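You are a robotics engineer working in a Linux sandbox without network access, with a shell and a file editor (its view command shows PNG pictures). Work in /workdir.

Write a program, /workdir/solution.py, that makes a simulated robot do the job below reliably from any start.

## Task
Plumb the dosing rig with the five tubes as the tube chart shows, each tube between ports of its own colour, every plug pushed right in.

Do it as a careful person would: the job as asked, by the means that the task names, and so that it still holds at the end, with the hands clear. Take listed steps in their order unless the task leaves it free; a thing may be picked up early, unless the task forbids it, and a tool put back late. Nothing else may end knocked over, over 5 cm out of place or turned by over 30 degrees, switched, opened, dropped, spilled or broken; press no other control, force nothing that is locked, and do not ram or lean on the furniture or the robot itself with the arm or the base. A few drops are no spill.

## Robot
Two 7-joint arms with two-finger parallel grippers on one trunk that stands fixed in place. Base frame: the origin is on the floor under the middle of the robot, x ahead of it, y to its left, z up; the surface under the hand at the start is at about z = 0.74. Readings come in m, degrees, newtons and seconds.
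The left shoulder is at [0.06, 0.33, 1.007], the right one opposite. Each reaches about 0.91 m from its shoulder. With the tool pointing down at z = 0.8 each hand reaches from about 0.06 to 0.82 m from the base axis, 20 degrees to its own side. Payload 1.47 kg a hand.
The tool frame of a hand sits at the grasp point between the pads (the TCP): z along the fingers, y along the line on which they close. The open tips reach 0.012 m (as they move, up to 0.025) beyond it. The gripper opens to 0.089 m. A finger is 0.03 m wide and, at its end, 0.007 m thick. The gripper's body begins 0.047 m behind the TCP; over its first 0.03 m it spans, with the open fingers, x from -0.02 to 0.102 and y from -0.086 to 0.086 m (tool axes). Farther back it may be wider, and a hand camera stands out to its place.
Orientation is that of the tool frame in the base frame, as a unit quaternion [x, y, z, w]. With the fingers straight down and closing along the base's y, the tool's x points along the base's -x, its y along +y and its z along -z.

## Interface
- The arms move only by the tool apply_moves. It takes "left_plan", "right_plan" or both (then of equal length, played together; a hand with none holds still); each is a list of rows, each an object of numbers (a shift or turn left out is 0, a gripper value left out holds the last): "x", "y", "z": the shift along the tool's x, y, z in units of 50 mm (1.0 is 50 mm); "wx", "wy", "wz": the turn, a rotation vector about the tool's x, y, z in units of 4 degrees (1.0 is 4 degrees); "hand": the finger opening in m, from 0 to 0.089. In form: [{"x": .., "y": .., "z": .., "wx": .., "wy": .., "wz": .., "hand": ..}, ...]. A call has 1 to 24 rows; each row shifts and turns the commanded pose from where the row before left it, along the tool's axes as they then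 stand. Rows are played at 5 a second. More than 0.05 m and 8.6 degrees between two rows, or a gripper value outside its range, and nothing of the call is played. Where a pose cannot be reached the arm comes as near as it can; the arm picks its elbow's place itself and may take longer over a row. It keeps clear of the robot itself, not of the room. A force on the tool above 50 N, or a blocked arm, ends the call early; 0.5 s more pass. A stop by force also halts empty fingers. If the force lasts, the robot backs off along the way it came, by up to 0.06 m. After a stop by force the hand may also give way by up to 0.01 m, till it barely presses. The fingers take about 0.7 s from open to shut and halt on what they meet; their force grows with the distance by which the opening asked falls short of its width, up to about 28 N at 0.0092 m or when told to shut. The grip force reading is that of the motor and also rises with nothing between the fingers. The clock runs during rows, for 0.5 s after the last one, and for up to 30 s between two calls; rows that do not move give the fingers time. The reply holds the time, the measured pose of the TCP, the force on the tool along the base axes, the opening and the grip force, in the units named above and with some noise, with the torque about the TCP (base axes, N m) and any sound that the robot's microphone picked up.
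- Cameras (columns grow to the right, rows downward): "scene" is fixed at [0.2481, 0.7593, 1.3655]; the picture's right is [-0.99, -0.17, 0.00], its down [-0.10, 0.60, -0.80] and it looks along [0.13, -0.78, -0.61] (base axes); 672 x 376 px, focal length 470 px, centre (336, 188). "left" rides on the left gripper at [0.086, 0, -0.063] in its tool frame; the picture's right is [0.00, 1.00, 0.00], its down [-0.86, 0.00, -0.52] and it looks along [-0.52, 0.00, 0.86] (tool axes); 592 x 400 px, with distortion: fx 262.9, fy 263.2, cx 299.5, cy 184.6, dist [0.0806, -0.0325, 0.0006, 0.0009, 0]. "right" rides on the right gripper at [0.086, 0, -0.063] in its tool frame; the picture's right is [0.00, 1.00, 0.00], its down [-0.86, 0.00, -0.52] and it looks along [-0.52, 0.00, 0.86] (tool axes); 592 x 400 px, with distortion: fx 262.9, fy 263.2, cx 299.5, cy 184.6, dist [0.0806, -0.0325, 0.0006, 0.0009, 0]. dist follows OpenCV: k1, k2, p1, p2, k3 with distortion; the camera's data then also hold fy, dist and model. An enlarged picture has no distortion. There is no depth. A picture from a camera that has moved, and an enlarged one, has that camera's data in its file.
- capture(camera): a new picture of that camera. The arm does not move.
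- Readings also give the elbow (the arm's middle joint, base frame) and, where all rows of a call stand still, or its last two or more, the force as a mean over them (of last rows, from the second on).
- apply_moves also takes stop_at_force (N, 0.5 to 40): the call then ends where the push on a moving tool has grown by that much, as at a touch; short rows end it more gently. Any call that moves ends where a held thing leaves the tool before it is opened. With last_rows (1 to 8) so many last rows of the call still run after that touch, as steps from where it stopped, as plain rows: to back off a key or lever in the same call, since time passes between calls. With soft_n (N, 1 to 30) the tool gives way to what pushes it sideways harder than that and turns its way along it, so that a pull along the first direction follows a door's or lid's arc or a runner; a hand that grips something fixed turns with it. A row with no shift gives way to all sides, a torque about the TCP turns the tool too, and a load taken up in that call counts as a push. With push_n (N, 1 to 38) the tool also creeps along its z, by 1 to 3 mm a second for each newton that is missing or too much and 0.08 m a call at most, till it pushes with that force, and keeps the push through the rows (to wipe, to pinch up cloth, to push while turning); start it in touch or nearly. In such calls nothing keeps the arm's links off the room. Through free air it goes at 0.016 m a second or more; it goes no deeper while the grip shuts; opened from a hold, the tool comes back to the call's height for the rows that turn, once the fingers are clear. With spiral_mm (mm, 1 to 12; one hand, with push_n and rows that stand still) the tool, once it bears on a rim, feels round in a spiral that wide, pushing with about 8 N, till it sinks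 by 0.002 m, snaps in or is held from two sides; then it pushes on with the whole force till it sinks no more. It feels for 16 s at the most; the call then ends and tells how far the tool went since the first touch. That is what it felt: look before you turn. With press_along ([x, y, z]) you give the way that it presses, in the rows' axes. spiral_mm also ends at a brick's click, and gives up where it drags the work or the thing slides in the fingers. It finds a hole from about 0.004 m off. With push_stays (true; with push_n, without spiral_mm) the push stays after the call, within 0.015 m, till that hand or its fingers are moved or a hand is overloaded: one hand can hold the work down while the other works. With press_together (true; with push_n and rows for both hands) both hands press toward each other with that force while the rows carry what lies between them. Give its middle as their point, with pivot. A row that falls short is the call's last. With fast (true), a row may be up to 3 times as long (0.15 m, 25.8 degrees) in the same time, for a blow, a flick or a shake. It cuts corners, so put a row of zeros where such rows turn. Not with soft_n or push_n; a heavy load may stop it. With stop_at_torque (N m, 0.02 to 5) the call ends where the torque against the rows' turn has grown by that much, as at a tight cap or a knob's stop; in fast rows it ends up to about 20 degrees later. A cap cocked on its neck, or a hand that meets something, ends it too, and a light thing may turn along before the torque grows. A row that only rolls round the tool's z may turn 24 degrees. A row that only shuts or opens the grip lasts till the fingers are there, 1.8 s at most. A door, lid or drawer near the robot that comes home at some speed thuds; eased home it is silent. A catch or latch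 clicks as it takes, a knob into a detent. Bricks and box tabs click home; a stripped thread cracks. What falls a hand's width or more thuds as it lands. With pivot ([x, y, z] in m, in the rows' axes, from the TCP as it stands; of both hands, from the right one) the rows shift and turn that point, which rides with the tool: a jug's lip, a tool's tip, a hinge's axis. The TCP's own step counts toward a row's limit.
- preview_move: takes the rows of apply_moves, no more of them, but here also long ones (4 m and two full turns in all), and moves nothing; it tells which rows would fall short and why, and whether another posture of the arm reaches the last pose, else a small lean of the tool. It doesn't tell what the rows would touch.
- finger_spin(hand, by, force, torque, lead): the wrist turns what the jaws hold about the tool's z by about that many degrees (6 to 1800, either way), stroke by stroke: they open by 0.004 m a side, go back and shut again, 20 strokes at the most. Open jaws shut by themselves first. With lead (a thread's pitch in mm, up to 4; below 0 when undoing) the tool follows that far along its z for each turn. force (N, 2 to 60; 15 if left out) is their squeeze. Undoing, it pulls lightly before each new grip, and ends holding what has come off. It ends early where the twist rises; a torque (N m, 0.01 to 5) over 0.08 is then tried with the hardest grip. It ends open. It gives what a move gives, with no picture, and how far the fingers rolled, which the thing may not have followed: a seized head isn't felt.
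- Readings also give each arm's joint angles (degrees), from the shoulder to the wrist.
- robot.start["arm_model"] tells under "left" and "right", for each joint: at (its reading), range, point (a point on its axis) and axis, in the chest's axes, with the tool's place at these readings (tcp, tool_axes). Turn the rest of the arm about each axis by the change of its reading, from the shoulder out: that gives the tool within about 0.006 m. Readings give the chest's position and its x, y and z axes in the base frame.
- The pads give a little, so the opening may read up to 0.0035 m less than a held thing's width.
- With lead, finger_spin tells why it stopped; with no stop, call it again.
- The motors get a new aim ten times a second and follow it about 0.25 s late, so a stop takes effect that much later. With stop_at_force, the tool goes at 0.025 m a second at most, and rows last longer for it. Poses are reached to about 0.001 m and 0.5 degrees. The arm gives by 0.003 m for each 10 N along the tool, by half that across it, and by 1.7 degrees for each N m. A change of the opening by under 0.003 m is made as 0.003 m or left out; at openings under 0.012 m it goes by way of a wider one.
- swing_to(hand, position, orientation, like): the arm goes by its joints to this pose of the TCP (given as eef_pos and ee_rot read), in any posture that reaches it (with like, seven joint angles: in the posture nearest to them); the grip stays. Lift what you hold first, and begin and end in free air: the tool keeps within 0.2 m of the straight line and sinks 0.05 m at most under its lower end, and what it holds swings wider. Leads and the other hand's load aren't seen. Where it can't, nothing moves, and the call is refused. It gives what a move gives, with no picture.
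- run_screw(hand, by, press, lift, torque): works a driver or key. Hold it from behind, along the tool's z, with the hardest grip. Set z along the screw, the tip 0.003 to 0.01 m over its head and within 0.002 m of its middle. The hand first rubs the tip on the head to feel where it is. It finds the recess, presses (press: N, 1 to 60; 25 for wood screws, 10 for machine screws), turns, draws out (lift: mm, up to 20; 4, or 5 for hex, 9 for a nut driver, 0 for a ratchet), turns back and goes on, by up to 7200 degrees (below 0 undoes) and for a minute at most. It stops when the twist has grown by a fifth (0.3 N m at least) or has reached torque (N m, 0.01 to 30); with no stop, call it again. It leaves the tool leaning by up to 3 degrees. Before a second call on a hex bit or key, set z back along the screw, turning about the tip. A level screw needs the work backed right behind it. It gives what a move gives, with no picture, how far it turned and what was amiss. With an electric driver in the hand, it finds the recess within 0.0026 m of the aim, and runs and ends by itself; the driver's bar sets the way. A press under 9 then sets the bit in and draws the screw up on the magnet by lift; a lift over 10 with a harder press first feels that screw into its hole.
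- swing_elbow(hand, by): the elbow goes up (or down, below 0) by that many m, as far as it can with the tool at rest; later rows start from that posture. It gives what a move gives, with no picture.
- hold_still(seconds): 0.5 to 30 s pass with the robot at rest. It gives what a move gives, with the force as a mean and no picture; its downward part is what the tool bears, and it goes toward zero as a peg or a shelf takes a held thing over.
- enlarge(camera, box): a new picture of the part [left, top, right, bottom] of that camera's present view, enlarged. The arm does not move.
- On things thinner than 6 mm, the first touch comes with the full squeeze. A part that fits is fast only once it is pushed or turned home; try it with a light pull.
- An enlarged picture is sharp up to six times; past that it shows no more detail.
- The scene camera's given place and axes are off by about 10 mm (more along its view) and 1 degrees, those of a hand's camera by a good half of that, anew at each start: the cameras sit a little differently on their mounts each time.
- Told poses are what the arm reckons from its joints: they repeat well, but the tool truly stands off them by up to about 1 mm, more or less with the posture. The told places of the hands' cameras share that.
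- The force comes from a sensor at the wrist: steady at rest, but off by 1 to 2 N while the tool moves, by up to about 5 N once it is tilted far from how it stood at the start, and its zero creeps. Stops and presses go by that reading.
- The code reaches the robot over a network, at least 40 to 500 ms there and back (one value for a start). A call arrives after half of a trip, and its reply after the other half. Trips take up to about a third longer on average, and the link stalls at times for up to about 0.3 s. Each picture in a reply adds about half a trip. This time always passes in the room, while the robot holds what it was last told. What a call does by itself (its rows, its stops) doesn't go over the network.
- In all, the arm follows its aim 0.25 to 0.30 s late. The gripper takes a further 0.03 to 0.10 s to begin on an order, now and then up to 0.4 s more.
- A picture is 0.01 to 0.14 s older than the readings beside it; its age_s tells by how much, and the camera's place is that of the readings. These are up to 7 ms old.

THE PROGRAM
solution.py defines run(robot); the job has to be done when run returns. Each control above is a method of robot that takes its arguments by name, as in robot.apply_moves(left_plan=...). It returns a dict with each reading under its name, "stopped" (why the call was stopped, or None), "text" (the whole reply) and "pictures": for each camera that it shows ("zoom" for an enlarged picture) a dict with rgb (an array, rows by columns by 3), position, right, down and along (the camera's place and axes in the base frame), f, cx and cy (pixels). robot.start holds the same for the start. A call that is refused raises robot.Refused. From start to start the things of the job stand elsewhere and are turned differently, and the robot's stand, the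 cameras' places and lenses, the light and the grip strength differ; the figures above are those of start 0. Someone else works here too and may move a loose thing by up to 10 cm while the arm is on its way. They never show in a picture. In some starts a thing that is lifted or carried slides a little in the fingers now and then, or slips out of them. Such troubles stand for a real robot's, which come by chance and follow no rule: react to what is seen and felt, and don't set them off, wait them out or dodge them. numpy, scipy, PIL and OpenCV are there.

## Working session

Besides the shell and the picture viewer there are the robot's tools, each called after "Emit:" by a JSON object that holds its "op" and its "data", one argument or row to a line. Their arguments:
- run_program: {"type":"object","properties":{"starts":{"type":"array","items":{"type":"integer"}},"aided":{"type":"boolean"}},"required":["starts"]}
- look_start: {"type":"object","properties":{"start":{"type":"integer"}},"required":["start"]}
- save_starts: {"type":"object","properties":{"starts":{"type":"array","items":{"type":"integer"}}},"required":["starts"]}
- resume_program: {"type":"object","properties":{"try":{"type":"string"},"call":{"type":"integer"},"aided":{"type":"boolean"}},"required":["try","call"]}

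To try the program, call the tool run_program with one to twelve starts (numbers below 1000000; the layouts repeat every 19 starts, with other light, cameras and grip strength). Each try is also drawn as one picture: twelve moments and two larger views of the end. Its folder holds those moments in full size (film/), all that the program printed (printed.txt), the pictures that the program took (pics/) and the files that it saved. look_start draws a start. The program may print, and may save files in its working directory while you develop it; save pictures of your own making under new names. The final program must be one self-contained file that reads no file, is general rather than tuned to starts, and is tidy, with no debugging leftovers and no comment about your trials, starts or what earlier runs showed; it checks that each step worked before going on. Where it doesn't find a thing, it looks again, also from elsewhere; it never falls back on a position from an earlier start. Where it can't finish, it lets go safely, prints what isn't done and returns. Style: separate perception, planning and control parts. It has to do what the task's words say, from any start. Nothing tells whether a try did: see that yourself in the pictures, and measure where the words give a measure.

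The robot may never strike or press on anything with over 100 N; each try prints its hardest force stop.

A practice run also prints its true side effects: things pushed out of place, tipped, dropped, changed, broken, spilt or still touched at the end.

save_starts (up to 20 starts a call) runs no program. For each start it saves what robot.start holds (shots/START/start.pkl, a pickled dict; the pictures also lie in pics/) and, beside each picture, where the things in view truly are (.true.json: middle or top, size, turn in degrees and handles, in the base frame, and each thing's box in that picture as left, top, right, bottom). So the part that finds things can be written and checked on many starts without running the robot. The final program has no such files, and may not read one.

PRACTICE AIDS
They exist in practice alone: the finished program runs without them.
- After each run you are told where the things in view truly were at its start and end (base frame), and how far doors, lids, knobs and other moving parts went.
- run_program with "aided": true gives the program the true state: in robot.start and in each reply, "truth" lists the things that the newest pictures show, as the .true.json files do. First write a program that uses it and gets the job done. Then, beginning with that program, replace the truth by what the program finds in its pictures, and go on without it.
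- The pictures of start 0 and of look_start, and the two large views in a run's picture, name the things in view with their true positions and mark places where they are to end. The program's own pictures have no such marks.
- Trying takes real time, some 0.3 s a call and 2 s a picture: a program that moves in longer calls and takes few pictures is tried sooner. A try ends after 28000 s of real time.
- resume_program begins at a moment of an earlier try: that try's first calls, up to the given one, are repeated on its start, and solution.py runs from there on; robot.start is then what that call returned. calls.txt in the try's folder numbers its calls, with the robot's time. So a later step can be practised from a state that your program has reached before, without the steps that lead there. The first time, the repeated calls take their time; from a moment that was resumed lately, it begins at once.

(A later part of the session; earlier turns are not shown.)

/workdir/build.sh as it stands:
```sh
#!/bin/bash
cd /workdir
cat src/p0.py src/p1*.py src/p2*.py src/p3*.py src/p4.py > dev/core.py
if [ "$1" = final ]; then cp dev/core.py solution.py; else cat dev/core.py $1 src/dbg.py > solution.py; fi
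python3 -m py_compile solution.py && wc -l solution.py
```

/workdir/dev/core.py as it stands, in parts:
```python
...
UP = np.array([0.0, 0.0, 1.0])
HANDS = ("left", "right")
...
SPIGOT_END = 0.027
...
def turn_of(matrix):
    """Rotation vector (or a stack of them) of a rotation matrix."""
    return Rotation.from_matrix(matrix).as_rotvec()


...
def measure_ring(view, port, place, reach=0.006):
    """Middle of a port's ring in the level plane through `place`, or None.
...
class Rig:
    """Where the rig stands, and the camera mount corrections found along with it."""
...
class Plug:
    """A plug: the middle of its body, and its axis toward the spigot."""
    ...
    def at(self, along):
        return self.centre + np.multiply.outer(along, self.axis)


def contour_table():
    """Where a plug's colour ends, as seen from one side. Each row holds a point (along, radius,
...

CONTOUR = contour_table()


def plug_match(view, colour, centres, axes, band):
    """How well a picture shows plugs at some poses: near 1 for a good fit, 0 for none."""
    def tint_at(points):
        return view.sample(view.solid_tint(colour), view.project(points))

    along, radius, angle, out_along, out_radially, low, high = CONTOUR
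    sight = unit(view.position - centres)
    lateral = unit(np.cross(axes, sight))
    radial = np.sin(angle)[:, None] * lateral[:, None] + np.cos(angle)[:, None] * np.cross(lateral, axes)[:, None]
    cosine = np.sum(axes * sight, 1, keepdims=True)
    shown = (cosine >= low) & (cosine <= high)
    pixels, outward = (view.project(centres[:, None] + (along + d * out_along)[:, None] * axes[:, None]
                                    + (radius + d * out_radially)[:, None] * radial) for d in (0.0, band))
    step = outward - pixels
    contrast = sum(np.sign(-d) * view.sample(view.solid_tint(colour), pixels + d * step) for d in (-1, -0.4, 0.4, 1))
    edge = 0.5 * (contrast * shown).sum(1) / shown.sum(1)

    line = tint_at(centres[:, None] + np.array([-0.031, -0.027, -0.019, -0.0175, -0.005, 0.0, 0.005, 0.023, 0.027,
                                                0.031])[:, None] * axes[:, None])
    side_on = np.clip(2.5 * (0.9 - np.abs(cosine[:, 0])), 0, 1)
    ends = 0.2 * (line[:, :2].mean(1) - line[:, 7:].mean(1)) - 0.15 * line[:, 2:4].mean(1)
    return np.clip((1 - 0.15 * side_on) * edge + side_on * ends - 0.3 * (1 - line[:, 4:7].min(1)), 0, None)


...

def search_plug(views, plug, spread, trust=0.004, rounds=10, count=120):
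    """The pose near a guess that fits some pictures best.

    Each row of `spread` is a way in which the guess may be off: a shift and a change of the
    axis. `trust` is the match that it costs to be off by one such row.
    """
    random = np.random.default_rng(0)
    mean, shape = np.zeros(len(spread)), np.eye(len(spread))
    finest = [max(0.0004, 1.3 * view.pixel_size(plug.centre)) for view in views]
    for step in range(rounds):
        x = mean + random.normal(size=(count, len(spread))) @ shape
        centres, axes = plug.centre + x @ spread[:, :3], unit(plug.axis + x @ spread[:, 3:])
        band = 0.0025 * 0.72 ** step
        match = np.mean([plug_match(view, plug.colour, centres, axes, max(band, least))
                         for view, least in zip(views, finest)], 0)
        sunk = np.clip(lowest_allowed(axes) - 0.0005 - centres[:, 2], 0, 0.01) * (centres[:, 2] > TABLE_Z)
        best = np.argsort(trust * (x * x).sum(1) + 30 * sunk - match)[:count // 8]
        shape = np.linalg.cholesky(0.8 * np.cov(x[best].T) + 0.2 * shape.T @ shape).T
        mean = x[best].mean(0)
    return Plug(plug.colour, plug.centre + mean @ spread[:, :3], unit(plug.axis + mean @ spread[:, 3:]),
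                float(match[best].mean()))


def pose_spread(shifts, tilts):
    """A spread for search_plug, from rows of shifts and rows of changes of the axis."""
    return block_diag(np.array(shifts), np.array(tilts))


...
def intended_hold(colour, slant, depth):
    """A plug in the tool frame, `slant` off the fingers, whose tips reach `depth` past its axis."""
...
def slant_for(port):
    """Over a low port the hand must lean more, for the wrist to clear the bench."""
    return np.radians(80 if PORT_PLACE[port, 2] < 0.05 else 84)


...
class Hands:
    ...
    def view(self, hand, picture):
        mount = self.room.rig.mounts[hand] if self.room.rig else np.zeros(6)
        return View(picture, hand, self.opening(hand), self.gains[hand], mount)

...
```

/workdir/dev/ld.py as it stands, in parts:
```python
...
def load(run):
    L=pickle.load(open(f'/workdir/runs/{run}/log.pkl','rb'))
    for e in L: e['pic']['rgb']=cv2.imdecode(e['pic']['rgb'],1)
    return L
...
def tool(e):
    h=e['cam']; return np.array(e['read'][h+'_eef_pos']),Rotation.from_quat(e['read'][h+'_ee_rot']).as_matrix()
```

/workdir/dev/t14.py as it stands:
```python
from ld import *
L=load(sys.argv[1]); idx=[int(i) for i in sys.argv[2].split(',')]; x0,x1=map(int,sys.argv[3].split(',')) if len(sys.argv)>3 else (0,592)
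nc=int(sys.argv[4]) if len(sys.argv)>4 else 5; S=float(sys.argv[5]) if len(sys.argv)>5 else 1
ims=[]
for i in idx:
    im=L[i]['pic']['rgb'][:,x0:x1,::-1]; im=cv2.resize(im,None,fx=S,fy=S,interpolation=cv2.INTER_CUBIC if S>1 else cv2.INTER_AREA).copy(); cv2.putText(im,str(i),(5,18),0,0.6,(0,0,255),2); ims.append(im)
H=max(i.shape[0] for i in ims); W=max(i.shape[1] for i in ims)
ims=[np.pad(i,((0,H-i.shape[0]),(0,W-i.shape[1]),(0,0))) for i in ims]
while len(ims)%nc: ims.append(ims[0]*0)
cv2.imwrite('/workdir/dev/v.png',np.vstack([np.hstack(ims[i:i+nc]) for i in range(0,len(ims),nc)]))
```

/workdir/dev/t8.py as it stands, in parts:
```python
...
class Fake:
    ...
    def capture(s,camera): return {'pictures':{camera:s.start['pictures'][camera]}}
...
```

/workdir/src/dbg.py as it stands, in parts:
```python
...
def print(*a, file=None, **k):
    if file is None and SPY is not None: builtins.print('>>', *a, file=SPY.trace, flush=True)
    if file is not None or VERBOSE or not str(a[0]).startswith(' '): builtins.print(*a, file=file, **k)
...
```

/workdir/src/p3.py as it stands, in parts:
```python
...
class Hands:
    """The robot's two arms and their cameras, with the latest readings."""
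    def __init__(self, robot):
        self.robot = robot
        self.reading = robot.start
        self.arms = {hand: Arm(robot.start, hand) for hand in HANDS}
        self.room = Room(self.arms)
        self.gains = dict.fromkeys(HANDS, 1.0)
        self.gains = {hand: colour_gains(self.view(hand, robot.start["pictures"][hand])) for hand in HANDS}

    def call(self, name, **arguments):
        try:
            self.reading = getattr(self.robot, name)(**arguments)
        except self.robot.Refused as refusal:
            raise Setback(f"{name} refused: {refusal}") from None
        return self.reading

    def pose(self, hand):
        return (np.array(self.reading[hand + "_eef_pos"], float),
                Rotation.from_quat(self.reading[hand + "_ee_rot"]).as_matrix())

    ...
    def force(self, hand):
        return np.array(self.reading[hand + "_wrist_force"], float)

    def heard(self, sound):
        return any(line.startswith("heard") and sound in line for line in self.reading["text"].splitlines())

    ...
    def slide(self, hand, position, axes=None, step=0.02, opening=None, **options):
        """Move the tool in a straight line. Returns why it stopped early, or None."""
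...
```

```bash
cd /workdir; cat dev/e5.py dev/e6.py; ls runs/016_start0 runs/017_start0; cut -c1-250 runs/017_start0/printed.txt | head -60
```

```text
from numpy import array
RIG0=Rig(pose=array([0.4775, 0.0954, 0.74  , 0.0048]), mounts={'left': array([-0.0043,  0.0009, -0.0013,  0.0053,  0.0004,  0.0002]), 'right': array([-0.0093, -0.0062,  0.0104, -0.0018, -0.0038, -0.0164])})
def run(robot):
    hands=Hands(robot); hands.room.rig=rig=RIG0; h='right'; arm=hands.arms[h]
    hold=intended_hold('yellow',np.radians(84),0.0062)
    def now():
        p,R=hands.pose(h); return p+R@hold.centre, R@frame(hold.axis,-UP)
    def go(c,F,n=3):
        c0,F0=now(); w=turn_of(F0.T@F); q=hands.joints(h)[None]
        for k in range(1,4*n+1):
            s=k/4/n; P,A=tool_pose(hold,c0+(c-c0)*s,F0@turn(w*s))
            q,ok=arm.solve(P[None],A[None],q,10,0.15)
            if k%4==0: hands.swing(h,q[0])
    def rep(tag):
        tr=robot.capture(camera='scene')['truth']; c,F=now()
        ps=[t for t in tr if t['name']=='yellow tube plug']
        t=max(ps,key=lambda t:np.linalg.norm(t['centre']-c)); d=t['centre']-c
        print(tag,'held',rig.local(c),'partner',rig.local(t['centre']),'d',d,'az %.0f'%np.degrees(np.arctan2(-d[0],d[1])),'tilt',t['tilt'],'F',hands.force(h))
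    c,F=now(); rep('start')
    front=np.array([-1.,0,0]); out=np.array([0,-1.,0])
    C=rig.place((-0.06,-0.13,0.26))
    go(c+0.2*UP,F,1); rep('up .2')
    go(C+0.06*UP,F,1); rep('up .3')
    F1=turn(np.array([np.radians(45),0,0]))@frame(out,UP)
    go(C,F1,1); rep('tip45')
    az=lambda a:frame(-UP,np.array([-np.cos(np.radians(a)),np.sin(np.radians(a)),0]))
    go(C,az(-60),2); rep('upright -60')
    hands.call('hold_still',seconds=5); rep('wait')
    go(C,az(-20),2); rep('upright -20')
    hands.call('hold_still',seconds=5); rep('wait')
    for t in (15,30):
        go(C,turn(np.array([0,-np.radians(t),0]))@az(-20),1); rep('root to front %d'%t)
        hands.call('hold_still',seconds=4); rep('wait')
    go(C,az(-20),1); rep('upright')
    hands.call('hold_still',seconds=4); rep('wait')
from numpy import array
RIG0=Rig(pose=array([0.4775, 0.0954, 0.74  , 0.0048]), mounts={'left': array([-0.0043,  0.0009, -0.0013,  0.0053,  0.0004,  0.0002]), 'right': array([-0.0093, -0.0062,  0.0104, -0.0018, -0.0038, -0.0164])})
def run(robot):
    hands=Hands(robot); hands.room.rig=rig=RIG0; h='right'
    hands.call('hold_still',seconds=0.5)
    p0,R=hands.pose(h); fw=unit(R[:,2]*[1,1,0]); lat=np.cross(UP,fw)
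    base=p0-0.022*UP+0.003*fw
    hands.slide(h,base,R); hands.look(h,(255,215,405,365))
    def rep(tag,st):
        p,R1=hands.pose(h); d=p-base
        print(tag,np.round([d@fw*1e3,d@lat*1e3,d[2]*1e3],1),np.degrees(turn_of(R.T@R1)).round(1),hands.force(h),hands.reading['t'],[l for l in hands.reading['text'].split('\n') if not l.startswith(('left_', 'right_', 'chest', 't:'))])
    for a,b in [(-0.003,0),(0.003,0),(0,0.003),(0.002,-0.003)]:
        q=base+a*fw+b*lat; hands.slide(h,q,R)
        rep('touch',hands.slide(h,q-0.012*UP,R,step=0.002,stop_at_force=2.5))
        down=(hands.pose(h)[1].T@-UP).tolist()
        rep('spiral',hands.call('apply_moves',right_plan=[{}]*3,push_n=24,spiral_mm=6,press_along=down)['stopped'])
        hands.look(h,(255,215,405,365))
        tr=robot.capture(camera='scene')['truth']; print([(t['centre'],t['tilt']) for t in tr if 'yellow tube p' in t['name']])
        p,_=hands.pose(h); hands.slide(h,p*[1,1,0]+base*[0,0,1],step=0.004); hands.slide(h,base,R); hands.look(h,(255,215,405,365))
runs/016_start0:
calls.txt
film
film.png
log.pkl
pics
printed.txt
solution.py
trace.txt

runs/017_start0:
calls.txt
film
film.png
log.pkl
pics
printed.txt
solution.py
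trace.txt
touch [ -2.8  -0.  -10.9] [0. 0. 0.] [0.  0.3 0.1] 83.4 ["right joints allow a turn about the tool's z of: [60.0, -340.0]", "stopped in row 7 (right hand): the force on the tool changed by as much as was asked; the commanded pose now lies on the row'
spiral [ -0.6  -0.3 -26.6] [0.6 3.2 0.1] [0.6 1.  0.8] 91.2 ["right joints allow a turn about the tool's z of: [50.0, -340.0]", 'the right tool went since the first touch: [0.0023, -0.0013, -0.0154]', 'heard: snap', 'stopped in row 3 (right hand): it
[([0.448, -0.006, 0.761], 35), ([0.484, -0.195, 0.83], 1)]
touch [  2.5  -0.3 -12.1] [ 0.2 -0.1 -0.1] [-0.3  0.2  0.1] 98.7 ["right joints allow a turn about the tool's z of: [60.0, -340.0]"]
spiral [ -0.1   0.1 -26.7] [-0.3  3.5  0.1] [-0.3 -0.1  1.3] 102.4 ["right joints allow a turn about the tool's z of: [50.0, -340.0]", 'the right tool went since the first touch: [-0.0013, 0.0006, -0.0116]', 'heard: snap', 'stopped in row 3 (right ha
[([0.448, -0.006, 0.761], 36), ([0.484, -0.195, 0.83], 0)]
touch [  0.3   3.1 -11.4] [0.2 0.1 0.5] [-0.2 -0.2  1.1] 109.6 ["right joints allow a turn about the tool's z of: [50.0, -340.0]"]
spiral [  0.1  -0.1 -27.6] [-0.4  4.5  0.2] [ 1.1  0.2 -0.3] 115.8 ["right joints allow a turn about the tool's z of: [50.0, -340.0]", 'the right tool went since the first touch: [-0.0014, -0.0029, -0.0159]', 'heard: snap', 'stopped in row 3 (right h
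[([0.448, -0.006, 0.761], 36), ([0.484, -0.195, 0.83], 0)]
touch [  2.1  -2.7 -11.5] [-0.5  0.2 -0.3] [ 0.   0.1 -0.5] 123.1 ["right joints allow a turn about the tool's z of: [60.0, -340.0]"]
spiral [ -0.    0.4 -28.7] [-1.3  6.  -0.2] [ 0.1 -0.5  0.6] 129.8 ["right joints allow a turn about the tool's z of: [50.0, -340.0]", 'the right tool went since the first touch: [-0.0004, 0.0035, -0.0162]', 'heard: snap', 'stopped in row 3 (right ha
[([0.445, -0.001, 0.759], 42), ([0.484, -0.195, 0.83], 1)]
calls 35 wall 63 cpu 1
```

```bash
cd /workdir; cat > dev/e8.py <<'E'
def run(robot):
    s=robot.start
    h=min(HANDS,key=lambda h:s[h+'_opening'])
    Hands.__init__.__globals__['colour_gains']=lambda v:1.0
    s.setdefault('pictures',{})
    hands=Hands.__new__(Hands); hands.robot=robot; hands.reading=s
    p0,R0=hands.pose(h)
    def truth():
        tr=robot.capture(camera=h)['truth']; t=min([t for t in tr if 'tube plug' in t['name']],key=lambda t:np.linalg.norm(t['centre']-p0)); return t['centre'],t['tilt'],t['yaw']
    print(h,p0,truth())
    for k in range(1,22):
        row=dict(zip('xyz',map(float,R0.T@(-0.001*UP)/0.05)))
        r=hands.call('apply_moves',**{h+'_plan':[row,{},{},{}]})
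        p,R=hands.pose(h)
        print(k,((p-p0)*1e3).round(1),np.degrees(turn_of(R@R0.T)).round(1),hands.force(h),r[h+'_ft_torque'],'SNAP' if hands.heard('snap') else '',r['stopped'] or '')
        if hands.force(h)[2]>38 or r['stopped'] or hands.heard('snap'): break
    print(truth())
E
./build.sh dev/e8.py
```

```text
1674 solution.py
```

Emit:
{"op": "resume_program", "data": {
  "try": "runs/019_start0",
  "call": 58,
  "aided": true
}}

```text
start 0: the program ran to its end; ended at 133 s after 15 calls; force stops 0; side effects: do green tube0 a is still touched; picture: runs/020_start0/film.png
truly, at the start (base frame, m): green tube middle [0.272, 0.068, 0.744]; green tube plug middle [0.291, 0.224, 0.747], turned -7.0 degrees; green tube plug middle [0.25, -0.087, 0.748], turned -175.0 degrees; blue tube middle [0.26, -0.07, 0.743]; blue tube plug middle [0.254, 0.087, 0.747], turned 173.0 degrees; blue tube plug middle [0.268, -0.227, 0.747], turned 22.0 degrees; green tube middle [0.332, 0.103, 0.743]; green tube plug middle [0.334, 0.26, 0.747], turned 178.0 degrees; green tube plug middle [0.331, -0.054, 0.747], turned 1.0 degrees; blue tube middle [0.339, -0.037, 0.743]; blue tube plug middle [0.346, 0.12, 0.747], turned 173.0 degrees; blue tube plug middle [0.333, -0.194, 0.747], turned 4.0 degrees; yellow tube middle [0.391, 0.171, 0.743]; yellow tube plug middle [0.382, 0.328, 0.747], turned 177.0 degrees; yellow tube plug middle [0.401, 0.014, 0.747], turned 8.0 degrees; purple carpet specimen middle [0.36, 0.525, 0.745], turned -92.0 degrees
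truly, at the end (base frame, m): green tube middle [0.474, -0.016, 0.839]; green tube plug middle [0.477, 0.074, 0.806], turned 9.0 degrees; blue tube middle [0.262, -0.07, 0.743]; blue tube plug middle [0.254, 0.087, 0.748], turned 173.0 degrees; green tube middle [0.332, 0.103, 0.743]; green tube plug middle [0.334, 0.26, 0.747], turned 178.0 degrees; blue tube middle [0.339, -0.037, 0.743]; blue tube plug middle [0.346, 0.12, 0.747], turned 173.0 degrees; yellow tube middle [0.391, 0.171, 0.743]; yellow tube plug middle [0.382, 0.328, 0.747], turned 177.0 degrees; tube chart middle [0.722, 0.041, 0.873], turned -103.0 degrees; pressure bar middle [0.28, -0.595, 0.754], turned -88.0 degrees
left [0.4565 0.074  0.8192] ([0.477, 0.074, 0.811], 3, 10.0)
1 [-0.1  0.   0. ] [-0.1 -0.2 -0.1] [-1.2  0.5  4.2] [0.01, 0.15, 0.04]  
2 [-0.1  0.   0. ] [ 0.  -0.2 -0. ] [-2.2  1.4  6.8] [0.04, 0.12, 0.05]  
3 [-0.2  0.  -0.1] [ 0.  -0.4  0.2] [-2.9  2.1  9.1] [0.07, 0.06, 0.07]  
4 [-0.3  0.  -0.2] [ 0.  -0.6  0. ] [-3.4  2.4 11.9] [0.09, 0.11, 0.12]  
5 [-0.3  0.  -0.3] [ 0.  -0.6  0. ] [-6.2  3.3 14.6] [0.12, 0.07, 0.13]  
6 [-0.3 -0.1 -0.4] [ 0.  -0.9  0.2] [-6.6  3.9 16.6] [0.12, 0.04, 0.1]  
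7 [-0.1 -0.3 -0.5] [ 0.  -0.9  0.2] [-7.5  4.  18.3] [0.12, 0.01, 0.13]  
8 [-0.1 -0.3 -0.5] [ 0.  -1.   0.2] [-7.6  3.9 18.7] [0.13, 0.01, 0.15]  
9 [-0.1 -0.3 -0.9] [ 0.  -1.2  0.2] [-8.4  4.6 20.8] [0.13, -0.02, 0.13]  
10 [ 0.1 -0.1 -1.2] [-0.1 -1.2  0.2] [-8.6  5.1 22.5] [0.15, -0.05, 0.14]  
11 [ 0.1 -0.1 -1.6] [-0.1 -1.4  0.2] [-9.1  5.8 25. ] [0.17, -0.06, 0.15]  
12 [ 0.1 -0.1 -1.7] [ 0.  -1.4  0.3] [-9.5  6.  25.4] [0.17, -0.11, 0.16]  
13 [ 0.6 -0.2 -5.7] [-0.1 -1.   0.2] [-5.8  3.8 18.3] [0.11, 0.0, 0.14] SNAP 
([0.477, 0.074, 0.806], 2, 9.0)
calls 15 wall 19 cpu 1
```

```bash
cd /workdir; sed -i 's|R0.T@(-0.001\*UP)/0.05|R0.T@(-0.001*UP+hands.force(h)*[1,1,0]*0.00035)/0.05|' dev/e8.py; ./build.sh dev/e8.py
```

```text
1674 solution.py
```

Emit:
{"op": "resume_program", "data": {
  "try": "runs/019_start0",
  "call": 58,
  "aided": true
}}

```text
start 0: the program ran to its end; ended at 143 s after 21 calls; force stops 0; side effects: do green tube0 a is still touched; picture: runs/021_start0/film.png
truly, at the start (base frame, m): green tube middle [0.272, 0.068, 0.744]; green tube plug middle [0.291, 0.224, 0.747], turned -7.0 degrees; green tube plug middle [0.25, -0.087, 0.748], turned -175.0 degrees; blue tube middle [0.26, -0.07, 0.743]; blue tube plug middle [0.254, 0.087, 0.747], turned 173.0 degrees; blue tube plug middle [0.268, -0.227, 0.747], turned 22.0 degrees; green tube middle [0.332, 0.103, 0.743]; green tube plug middle [0.334, 0.26, 0.747], turned 178.0 degrees; green tube plug middle [0.331, -0.054, 0.747], turned 1.0 degrees; blue tube middle [0.339, -0.037, 0.743]; blue tube plug middle [0.346, 0.12, 0.747], turned 173.0 degrees; blue tube plug middle [0.333, -0.194, 0.747], turned 4.0 degrees; yellow tube middle [0.391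, 0.171, 0.743]; yellow tube plug middle [0.382, 0.328, 0.747], turned 177.0 degrees; yellow tube plug middle [0.401, 0.014, 0.747], turned 8.0 degrees; purple carpet specimen middle [0.36, 0.525, 0.745], turned -92.0 degrees
truly, at the end (base frame, m): green tube middle [0.473, -0.015, 0.839]; green tube plug middle [0.477, 0.074, 0.806], turned 9.0 degrees; blue tube middle [0.262, -0.07, 0.743]; blue tube plug middle [0.254, 0.087, 0.748], turned 173.0 degrees; green tube middle [0.332, 0.103, 0.743]; green tube plug middle [0.334, 0.26, 0.747], turned 178.0 degrees; blue tube middle [0.339, -0.037, 0.743]; blue tube plug middle [0.346, 0.12, 0.747], turned 173.0 degrees; yellow tube middle [0.391, 0.171, 0.743]; yellow tube plug middle [0.382, 0.328, 0.747], turned 177.0 degrees; tube chart middle [0.722, 0.041, 0.873], turned -103.0 degrees; pressure bar middle [0.28, -0.595, 0.754], turned -88.0 degrees
left [0.4565 0.074  0.8192] ([0.477, 0.074, 0.811], 3, 10.0)
1 [-0.1  0.   0. ] [-0.1 -0.2 -0.1] [-1.2  0.5  4.2] [0.01, 0.15, 0.04]  
2 [-0.1  0.   0. ] [ 0.  -0.2 -0. ] [-2.2  1.4  6.8] [0.04, 0.12, 0.05]  
3 [-0.2  0.1 -0.1] [-0.2 -0.5  0. ] [-0.3  0.1  7.7] [0.01, 0.02, 0.03]  
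4 [-0.3  0.1 -0.2] [-0.2 -0.6  0. ] [-0.7  0.5 10.3] [0.01, 0.05, 0.03]  
5 [-0.4  0.1 -0.3] [-0.2 -0.9  0.1] [-1.6  1.1 12.3] [0.03, 0.0, 0.02]  
6 [-0.4  0.1 -0.4] [-0.2 -1.   0.1] [-2.1  1.3 14.4] [0.04, -0.02, 0.04]  
7 [-0.5  0.2 -0.5] [-0.4 -1.2 -0.1] [-0.6 -0.6 15. ] [0.0, -0.09, 0.06]  
8 [-0.5  0.2 -0.5] [-0.4 -1.2  0.1] [-0.5 -0.5 15. ] [0.0, -0.09, 0.05]  
9 [-0.2  0.1 -0.3] [-0.4 -1.4  0.1] [-1.3  0.1 17.3] [0.01, -0.12, 0.04]  
10 [-0.3 -0.1 -0.5] [-0.2 -1.5  0.3] [-0.7  2.  19.9] [0.06, -0.15, 0.1]  
11 [-0.3  0.  -0.6] [-0.4 -1.7  0.1] [-0.6  1.5 21.6] [0.05, -0.18, 0.05]  
12 [-0.4  0.1 -0.8] [-0.5 -1.9  0. ] [-0.5  0.5 22.5] [0.01, -0.29, 0.03]  
13 [-0.5  0.3 -1. ] [-0.5 -2.   0.2] [-1.   0.7 24.9] [0.04, -0.28, 0.09]  
14 [-0.6  0.3 -1.1] [-0.5 -2.   0.2] [-1.6  1.4 27.4] [0.05, -0.27, 0.11]  
15 [-0.6  0.3 -1.3] [-0.6 -2.2  0. ] [ 0.4  0.2 28.4] [0.03, -0.28, 0.06]  
16 [-0.6  0.3 -1.4] [-0.6 -2.4  0.2] [-0.1  0.6 30.9] [0.04, -0.31, 0.07]  
17 [-0.6  0.3 -1.5] [-0.6 -2.4  0.2] [-0.1  0.8 30.6] [0.04, -0.32, 0.05]  
18 [-0.5  0.1 -1.9] [-0.6 -2.7  0.2] [-0.9  1.3 33.1] [0.05, -0.36, 0.04]  
19 [ 0.1  0.3 -6.7] [-0.7 -2.  -0.2] [ 4.1 -3.2 23.2] [-0.02, -0.28, -0.03] SNAP 
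([0.477, 0.074, 0.806], 3, 9.0)
calls 21 wall 40 cpu 1
```

```bash
cd /workdir; cat > dev/e8.py <<'E'
def run(robot):
    s=robot.start
    h=min(HANDS,key=lambda h:s[h+'_opening'])
    hands=Hands.__new__(Hands); hands.robot=robot; hands.reading=s
    p0,R0=hands.pose(h)
    def truth():
        tr=robot.capture(camera=h)['truth']; t=min([t for t in tr if 'tube plug' in t['name']],key=lambda t:np.linalg.norm(t['centre']-p0)); return t['centre'],t['tilt'],t['yaw']
    T=truth(); print(h,p0,T)
    bore=np.array(T[0])-0.018*UP
    hands.slide(h,p0+0.014*UP,step=0.004)
    r=hands.call('hold_still',seconds=0.6); F0=hands.force(h); M0=np.array(r[h+'_ft_torque']); print('zero',F0,M0,truth())
    hands.slide(h,p0,R0,step=0.003)
    r=hands.call('hold_still',seconds=0.6)
    for k in range(1,16):
        p,R=hands.pose(h); F=hands.force(h)-F0; M=np.array(r[h+'_ft_torque'])-M0+np.cross(p-bore,F)
        print(k,((p-p0)*1e3).round(1),np.degrees(turn_of(R@R0.T)).round(1),F.round(1),M.round(2),'SNAP' if hands.heard('snap') else '',r['stopped'] or '')
        if F[2]>36 or hands.heard('snap'): break
        shift=-0.002*UP+F*[1,1,0]*0.0003; spin=M*[1,1,0]*4.0
        row=dict(zip(('x','y','z','wx','wy','wz'),map(float,np.r_[R.T@shift/0.05,R.T@spin/4])))
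        r=hands.call('apply_moves',**{h+'_plan':[row,{},{},{}]},pivot=(R.T@(bore-p)).tolist())
    print(truth())
E
./build.sh dev/e8.py
```

```text
1678 solution.py
```

Emit:
{"op": "resume_program", "data": {
  "try": "runs/019_start0",
  "call": 58,
  "aided": true
}}

```text
start 0: the program ran to its end; ended at 127 s after 12 calls; force stops 0; side effects: do green tube0 a is still touched; picture: runs/022_start0/film.png
truly, at the start (base frame, m): green tube middle [0.272, 0.068, 0.744]; green tube plug middle [0.291, 0.224, 0.747], turned -7.0 degrees; green tube plug middle [0.25, -0.087, 0.748], turned -175.0 degrees; blue tube middle [0.26, -0.07, 0.743]; blue tube plug middle [0.254, 0.087, 0.747], turned 173.0 degrees; blue tube plug middle [0.268, -0.227, 0.747], turned 22.0 degrees; green tube middle [0.332, 0.103, 0.743]; green tube plug middle [0.334, 0.26, 0.747], turned 178.0 degrees; green tube plug middle [0.331, -0.054, 0.747], turned 1.0 degrees; blue tube middle [0.339, -0.037, 0.743]; blue tube plug middle [0.346, 0.12, 0.747], turned 173.0 degrees; blue tube plug middle [0.333, -0.194, 0.747], turned 4.0 degrees; yellow tube middle [0.391, 0.171, 0.743]; yellow tube plug middle [0.382, 0.328, 0.747], turned 177.0 degrees; yellow tube plug middle [0.401, 0.014, 0.747], turned 8.0 degrees; purple carpet specimen middle [0.36, 0.525, 0.745], turned -92.0 degrees
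truly, at the end (base frame, m): green tube middle [0.465, -0.018, 0.842]; green tube plug middle [0.477, 0.074, 0.806], turned 10.0 degrees; blue tube middle [0.262, -0.07, 0.743]; blue tube plug middle [0.254, 0.087, 0.748], turned 173.0 degrees; green tube middle [0.332, 0.103, 0.743]; green tube plug middle [0.334, 0.26, 0.747], turned 178.0 degrees; blue tube middle [0.339, -0.037, 0.743]; blue tube plug middle [0.346, 0.12, 0.747], turned 173.0 degrees; yellow tube middle [0.391, 0.171, 0.743]; yellow tube plug middle [0.382, 0.328, 0.747], turned 177.0 degrees; tube chart middle [0.722, 0.041, 0.873], turned -103.0 degrees; pressure bar middle [0.28, -0.595, 0.754], turned -88.0 degrees
left [0.4565 0.074  0.8192] ([0.477, 0.074, 0.811], 3, 10.0)
zero [-1.  -0.4  0.6] [-0.01  0.08  0.01] ([0.477, 0.074, 0.825], 3, 10.0)
1 [0.1 0.  1.7] [ 0.  -0.3  0. ] [-1.5  1.7  4.7] [ 0.    0.09 -0.03]  
2 [0.1 0.1 1.6] [-0.2 -0.2 -0.1] [-1.4  0.9  6.9] [-0.    0.1  -0.05]  
3 [ 0.3 -0.1  0.6] [-0.   0.2 -0. ] [-1.9  0.7  9.1] [0.   0.05 0.01]  
4 [ 0.2 -0.2  0.1] [ 0.  -0.2  0.2] [-1.5  2.2 13.2] [ 0.01  0.13 -0.  ]  
5 [ 0.6 -0.1 -0.4] [-0.1  0.3  0.2] [-1.2  0.3 14.1] [0.01 0.07 0.05]  
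6 [ 1.   0.  -4.6] [-0.   1.1  0.2] [ 0.3 -0.6 10.2] [0.01 0.12 0.03] SNAP 
([0.477, 0.074, 0.806], 2, 10.0)
calls 12 wall 23 cpu 1
```

```bash
cd /workdir; sed -n '160,222p' runs/019_start1/trace.txt | sed -e 's/w[0-9]*+[0-9.]*//; s/the force on the tool changed.*//' | cut -c1-170 | grep -v swing; cd dev; python3 t14.py 019_start1 33,34,35,36,37,38,39,40 100,500 4 1; cp v.png v1.png;  python3 t14.py 019_start7 27,28,29,30,31,34 0,592 3 1
```

```text
      blue [-0.207  0.074  0.008] [-0.72  0.69  0.03] m0.56 err [ 0. -1. -0.] port None -> 3 0.28
      blue [-0.09   0.042  0.016] [-0.65  0.57 -0.5 ] m0.50 err [ 1.  0. -1.] port None -> None 0.00
      yell [-0.076  0.106  0.008] [0.36 0.93 0.04] m0.58 err [-1.  0.  0.] port None -> 7 0.41
      yell [-0.185 -0.182  0.008] [-0.33 -0.94  0.03] m0.55 err [1. 0. 0.] port None -> 6 0.41
TRANSFER l g [-0.25 -0.12  0.01] dip 0 -> 2 cost 1.5 grip 0.3 sl 84 az -50
>> l g [-0.25 -0.12  0.01] dip 0 -> 2 cost 1.5 grip 0.3 sl 84 az -50
116 apply l t 231.4  [0.4392, 0.035, 1.0369] q [27, -9, 14, 118, -9, 59, 45] F [-0.2, -0.3, -0.4] o 0.0337  
118 apply l t 235.2  [0.2821, -0.1654, 0.8234] q [57, 21, 8, 116, 1, 37, 145] F [0.1, -0.2, 0.0] o 0.0337  
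119 enlarge {'camera': 'left', 'box': [210, 127, 389, 248]} view 33
     fit m0.64 moved [ 1.1 -1.4  0.7] 2.5 deg axis [-0.112 -0.994 -0.009] truth [-0.9  0.9 -0.2]
120 apply l t 236.6  [0.2834, -0.1716, 0.7926] q [59, 26, 7, 114, 0, 35, 149] F [-0.2, -0.2, 0.4] o 0.0337  
121 enlarge {'camera': 'left', 'box': [190, 148, 405, 293]} view 34
     fit m0.58 moved [-0.  -0.2 -0.1] 0.3 deg axis [-0.109 -0.994 -0.006] truth [-0.9  1.  -0.1]
122 apply l t 237.9  [0.281, -0.1717, 0.7822] q [59, 27, 7, 115, 0, 33, 148] F [-0.1, 0.0, 0.0] o 0.0337  
123 apply l t 240.2  [0.2822, -0.1735, 0.7661] q [59, 29, 6, 115, 0, 31, 149] F [-0.3, -0.2, 0.5] o 0.0337 {'stop_at_force': 3} ['stopped in row 7 (left hand): 
124 apply l t 241.2  [0.2823, -0.1731, 0.7673] q [59, 29, 6, 115, 0, 31, 149] F [0.0, -0.1, 0.0] o 0.0337  
125 apply l t 242.4  [0.2822, -0.1731, 0.7673] q [59, 29, 6, 115, 0, 31, 149] F [0.0, -0.2, 0.0] o 0.015  
126 apply l t 243.8  [0.2822, -0.1728, 0.792] q [59, 26, 6, 115, 0, 34, 149] F [0.2, -0.1, -0.3] o 0.015  
135 enlarge {'camera': 'left', 'box': [186, 196, 413, 350]} view 35
     fit m0.53 moved [ 1.3 -1.1 -1.2] 4.1 deg axis [ 0.005 -0.068 -0.998] truth [-1.9  1.1  2.2]
     ring [ 0.3 -0.9  0. ]
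136 apply l t 258.5  [0.5154, -0.0062, 0.8455] q [60, 55, 2, 83, -71, 100, 139] F [0.2, 0.6, 0.0] o 0.015  
137 enlarge {'camera': 'left', 'box': [192, 199, 418, 352]} view 36
     fit m0.51 moved [0.  0.1 0.1] 0.1 deg axis [-0.026 -0.041 -0.999] truth [-1.1  1.1  2.2]
     ring [-0.4  0.2  0. ]
138 apply l t 259.8  [0.5148, -0.0058, 0.8391] q [60, 56, 2, 83, -71, 100, 139] F [-0.2, 1.9, 3.6] o 0.015  
139 apply l t 260.9  [0.5151, -0.0058, 0.8392] q [60, 56, 2, 83, -71, 100, 139] F [-0.7, 1.5, 2.3] o 0.015 {'stop_at_force': 2.5} ['stopped in row 2 (left hand): 
140 apply l t 278.0  [0.5189, -0.0021, 0.8382] q [61, 55, 0, 84, -70, 99, 140] F [-2.1, 1.2, 8.0] o 0.015 {'push_n': 10, 'spiral_mm': 5} ['the left tool went since the fi
141 apply l t 279.3  [0.5192, -0.0015, 0.8585] q [61, 53, 0, 84, -70, 100, 137] F [0.9, -0.2, -1.4] o 0.015  
142 enlarge {'camera': 'left', 'box': [192, 199, 418, 352]} view 37
     fit m0.50 moved [-0.2 -0.3  0.5] 0.8 deg axis [-0.035 -0.018 -0.999] truth [-1.6  1.5  1.6]
     ring [ 0.2 -0.9  0. ]
143 apply l t 280.9  [0.5155, -0.0063, 0.8444] q [61, 55, 0, 84, -70, 100, 139] F [0.5, 1.1, 0.5] o 0.015  
144 enlarge {'camera': 'left', 'box': [191, 198, 418, 352]} view 38
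     fit m0.52 moved [-0.2  0.4 -0.3] 0.6 deg axis [-0.038 -0.032 -0.999] truth [-0.8  1.1  2.2]
     ring [-0.2  0.2  0. ]
145 apply l t 282.2  [0.5147, -0.0063, 0.8383] q [61, 55, 0, 83, -70, 99, 140] F [0.0, 1.6, 3.1] o 0.015  
146 apply l t 283.4  [0.5156, -0.0062, 0.8388] q [62, 56, 0, 83, -70, 99, 140] F [-0.3, 2.1, 2.3] o 0.015 {'stop_at_force': 2.5} ['stopped in row 3 (left hand): 
147 apply l t 292.3  [0.5151, -0.0026, 0.8277] q [60, 54, 0, 85, -68, 96, 148] F [0.5, 0.3, 0.6] o 0.015 {'push_n': 10, 'spiral_mm': 7} ['the left tool went since the fir
148 apply l t 293.6  [0.5145, -0.0024, 0.8512] q [60, 51, 0, 87, -68, 96, 146] F [0.8, -0.5, -1.1] o 0.015  
149 enlarge {'camera': 'left', 'box': [190, 199, 417, 352]} view 39
     fit m0.53 moved [ 0.6 -0.5  0.2] 1.1 deg axis [ 0.034 -0.183 -0.982] truth [-1.9  1.2  2.2]
     ring [ 0.3 -1.   0. ]
150 apply l t 295.2  [0.5158, -0.0066, 0.8453] q [62, 55, 0, 83, -70, 100, 138] F [0.5, 0.9, 0.5] o 0.015  
151 enlarge {'camera': 'left', 'box': [192, 199, 419, 352]} view 40
     fit m0.51 moved [-0.9  0.2 -0.3] 0.2 deg axis [-0.029 -0.036 -0.999] truth [-1.8  1.7  2.3]
     ring [-0.3 -0.   0. ]
152 apply l t 296.5  [0.5158, -0.0068, 0.8391] q [62, 56, 0, 83, -70, 99, 139] F [-0.7, 1.8, 4.2] o 0.015  
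153 apply l t 297.7  [0.5157, -0.0067, 0.839] q [62, 55, 0, 84, -70, 99, 139] F [0.1, 0.7, 1.5] o 0.015 {'stop_at_force': 2.5} ['stopped in row 2 (left hand): 
154 apply l t 314.8  [0.5137, -0.0009, 0.8374] q [62, 56, -1, 82, -68, 100, 140] F [-0.8, -1.4, 7.6] o 0.015 {'push_n': 10, 'spiral_mm': 9} ['the left tool went since the
155 apply l t 316.1  [0.5134, 0.0005, 0.8573] q [62, 54, -2, 84, -68, 100, 137] F [1.1, -0.6, -1.2] o 0.015  
```

View /workdir/dev/v1.png

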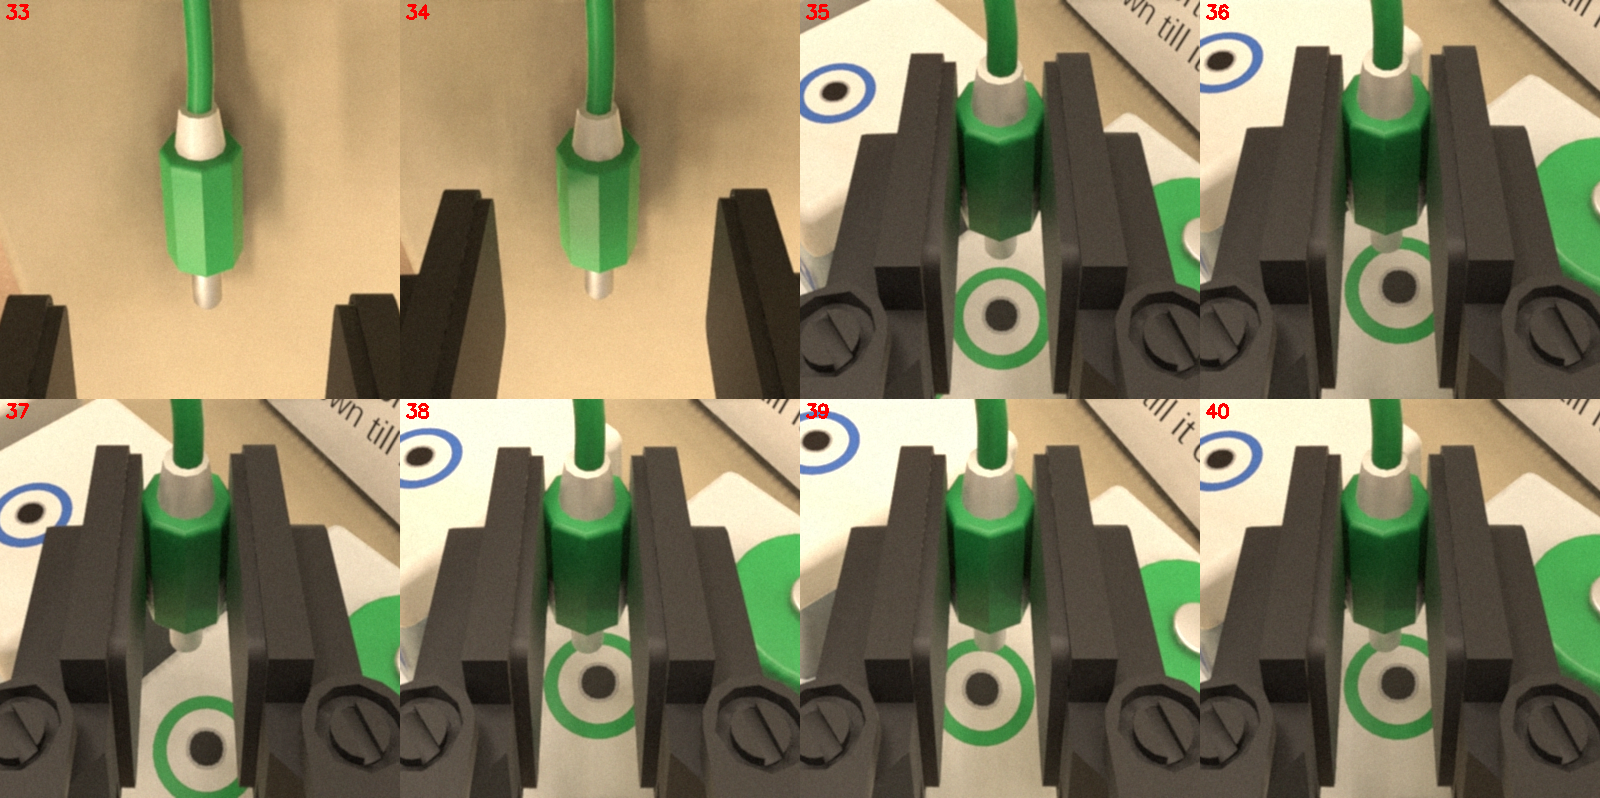

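View /workdir/dev/v.png

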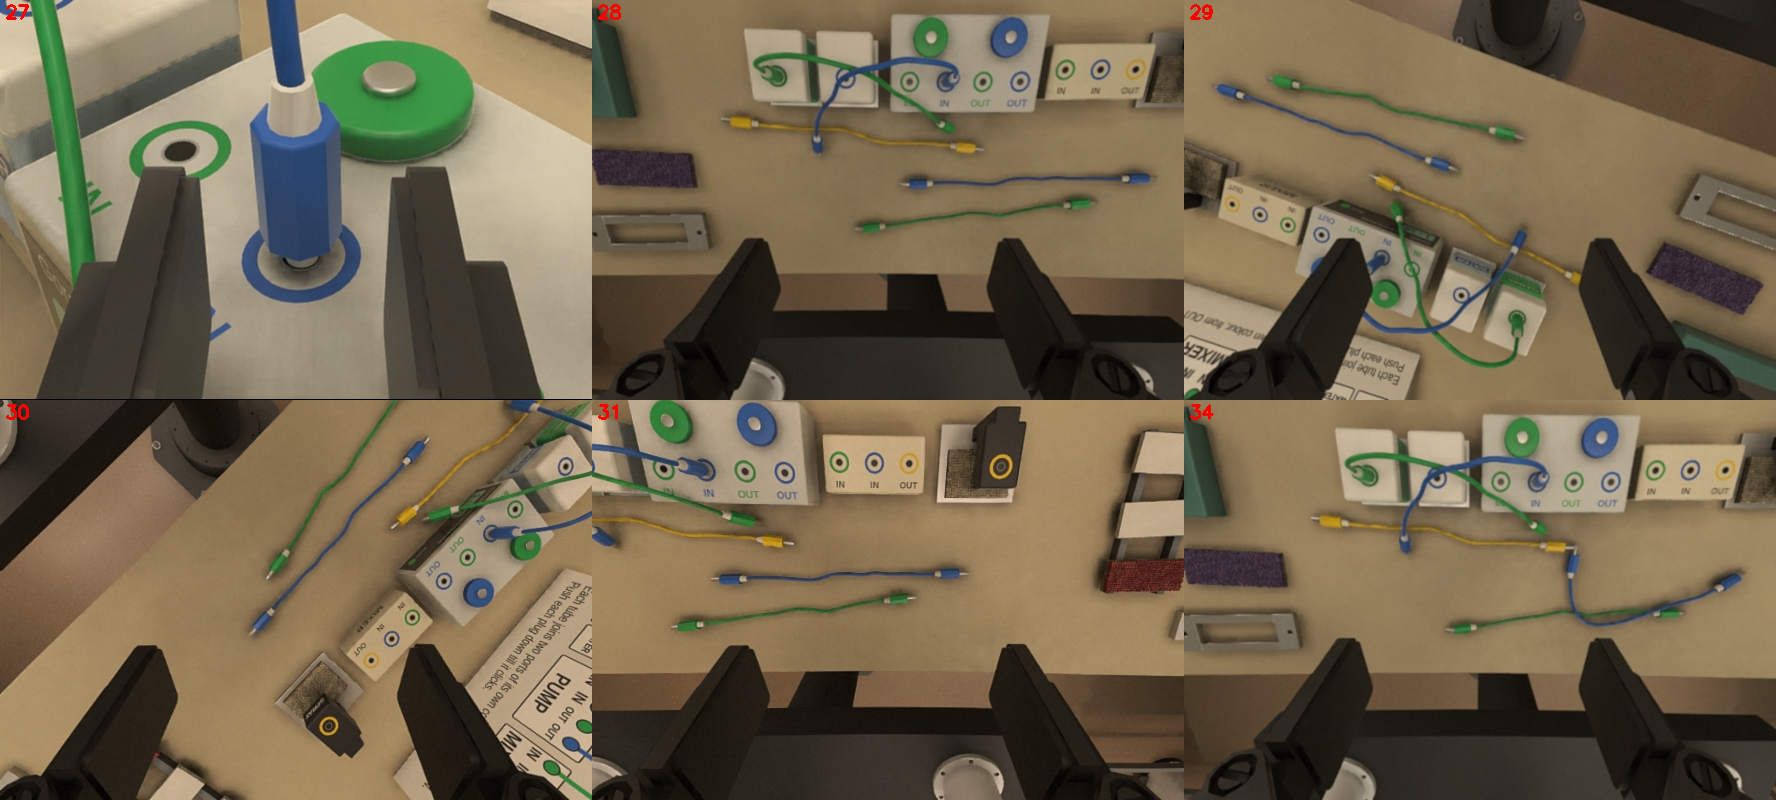

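```bash
cd /workdir; python3 - <<'E'
import re
p='src/p1c.py'; s=open(p).read()
s=s.replace('''CONTOUR = contour_table()


def plug_match(view, colour, centres, axes, band):''','''CONTOUR = contour_table()
# The pads mirror the sides of a held plug, and the foot of a seated one merges with the port's ring.
HELD_CONTOUR = CONTOUR[:, (CONTOUR[1] < 0.006) | (np.abs(np.sin(CONTOUR[2])) < 0.8)]
SEATED_CONTOUR = CONTOUR[:, CONTOUR[0] < 0.0]


def plug_match(view, colour, centres, axes, band, contour=CONTOUR):''')
s=s.replace("low, high = CONTOUR\n","low, high = contour\n")
s=s.replace("def search_plug(views, plug, spread, trust=0.004, rounds=10, count=120):","def search_plug(views, plug, spread, trust=0.004, rounds=10, count=120, contour=CONTOUR):")
s=s.replace("max(band, least))\n","max(band, least), contour)\n")
open(p,'w').write(s)
E
./build.sh dev/notes.py; cd dev; cat > t21.py <<'E'
from ld import *
import core
RIGT={}
def true_port(e,rig,port):
    t=[x for x in e['truth'] if x['name'].startswith('pump') or 'pump' in x['name']]
    return t
rows=[]
for n in (0,1,3,7):
    run='019_start%d'%n; L=load(run); S=pickle.load(open(f'../runs/{run}/surveys.pkl','rb')); rig=Rig(*S[0]['rig'])
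    for i,e in enumerate(L):
        if 'fit' in e and e['read'][e['cam']+'_opening']<0.017:
            c,c0,a0=e['fit'][:3]; v=view(e); p,R=tool(e); x,y,z=R.T
            port=min(range(10),key=lambda k:np.linalg.norm(rig.port(k)-c0)); ring=measure_ring(v,port,rig.port(port),0.004)
            ts=min([np.array(t['centre']) for t in e['truth'] if t['name']==c+' tube plug'],key=lambda t:np.linalg.norm(t-c0))
            hold=intended_hold(c,slant_for(port),0.0062); g=Plug(c,p+R@hold.centre,R@hold.axis)
            rows.append((n,i,v,g,R,ring,rig.port(port),ts))
def test(name,**k):
    out=[]
    for n,i,v,g,R,ring,port,ts in rows:
        x,y,z=R.T
        sp=pose_spread([0.0025*x,0.0008*y,0.002*z],[k['pitch']*np.cross(y,g.axis),k['side']*y])
        r=search_plug([v],g,sp,rounds=14,count=200,contour=k['c'],trust=k.get('trust',0.004))
        d=(r.at(0.003)-ts-(0 if ring is None else ring-port))@R*1e3
        tip=(r.at(SPIGOT_END)-g.at(SPIGOT_END))@R*1e3
        out.append([*d,np.degrees((r.axis-g.axis)@np.cross(y,g.axis)),r.match,*tip])
        if k.get('v'): print(n,i,v.hand[0],g.colour[0],np.round(out[-1],2))
    out=np.array(out); print(name,out.mean(0).round(2),out.std(0).round(2),out[:,4].min().round(2))
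if __name__=='__main__':
    test('old',pitch=0.09,side=0.025,c=CONTOUR)
    test('held',pitch=0.09,side=0.004,c=HELD_CONTOUR,v=1)
    test('held',pitch=0.04,side=0.004,c=HELD_CONTOUR)
E
python3 t21.py
```

```text
1680 solution.py
old [-1.98 -0.09  1.64 -1.8   0.49 -1.91  0.3  -1.62] [0.53 0.71 0.62 0.89 0.04 0.83 1.33 1.73] 0.42
0 16 l g [-2.01 -0.5   1.66 -1.14  0.63 -1.37  0.04 -0.28]
0 17 l g [-2.72 -0.32  1.49 -0.82  0.62 -1.1   0.1   0.31]
0 25 l b [-1.6  -0.59  1.95 -1.05  0.61 -2.67 -0.29 -0.95]
0 26 l b [-1.42  0.2   1.08 -1.5   0.61 -1.92  0.13 -0.9 ]
0 34 l b [-3.15 -1.04  2.85 -0.7   0.58 -2.86  0.12 -6.5 ]
0 35 l b [-2.77 -0.59  1.4  -0.8   0.58 -2.04 -0.31 -6.58]
0 43 r y [-1.93 -0.18  1.42 -2.41  0.61 -2.34  0.71 -2.58]
1 17 l b [-2.08  0.4   1.45 -1.17  0.57  0.08  1.28 -0.25]
1 18 l b [-2.03  0.23  0.49 -1.84  0.53 -0.09  1.75 -1.67]
1 26 r g [-2.38  0.55  2.1  -1.53  0.62 -2.48  0.42 -1.07]
1 27 r g [-2.4   0.82  2.69 -1.21  0.56 -2.41  0.69 -0.81]
1 35 l g [-1.24  0.43  0.84 -1.27  0.66 -0.48  1.05 -1.87]
1 36 l g [-1.18  0.29  0.45 -1.27  0.67 -0.36  0.98 -1.8 ]
1 37 l g [-1.12  0.74  0.61 -1.72  0.67 -0.44  1.04 -2.14]
1 38 l g [-1.33  0.42  0.22 -1.18  0.66 -0.31  0.8  -1.91]
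1 39 l g [-1.63  0.28  1.24 -1.52  0.65 -0.4   1.31 -1.85]
1 40 l g [-1.66  1.14  0.93 -1.32  0.67 -0.82  0.58 -2.12]
1 47 l g [-1.91  1.13  1.19  0.33  0.61 -2.52  1.54 -2.78]
1 48 l g [-1.73  0.45  1.88 -0.06  0.59 -2.8   1.1  -3.1 ]
3 18 l b [-2.36 -0.91  2.58 -1.4   0.58 -2.78  0.14  0.21]
3 25 r b [-1.49 -0.43  1.8  -1.4   0.63 -2.28 -0.   -0.26]
3 26 r b [-2.45 -0.62  2.37 -1.84  0.58 -2.18  0.38 -0.38]
3 33 r g [-2.37 -0.51  2.67 -1.91  0.54 -2.67  0.51  0.14]
3 40 r b [-1.67 -0.7   1.74 -1.6   0.62 -2.88  0.82 -0.21]
7 16 r g [-2.13  0.45  3.12 -3.08  0.62 -2.95  1.04 -0.6 ]
7 17 r g [-1.72 -0.13  2.89 -2.14  0.57 -2.    0.87 -0.29]
7 25 l b [-0.86  0.65  2.26 -1.34  0.63 -2.61  0.59  0.97]
7 26 l b [-0.88  0.26  1.76 -1.31  0.61 -2.05  0.67  0.81]
7 40 r b [-1.78  0.27  2.62  0.22  0.53 -2.19  0.91 -0.09]
7 41 r b [-2.37 -0.7   3.17  0.36  0.53 -2.2   0.56  0.3 ]
held [-1.88  0.05  1.76 -1.25  0.6  -1.8   0.65 -1.27] [0.56 0.59 0.82 0.75 0.04 0.97 0.51 1.76] 0.53
held [-1.88  0.05  1.77 -1.23  0.6  -1.81  0.65 -1.26] [0.6  0.59 0.83 0.73 0.04 0.99 0.51 1.72] 0.53
```

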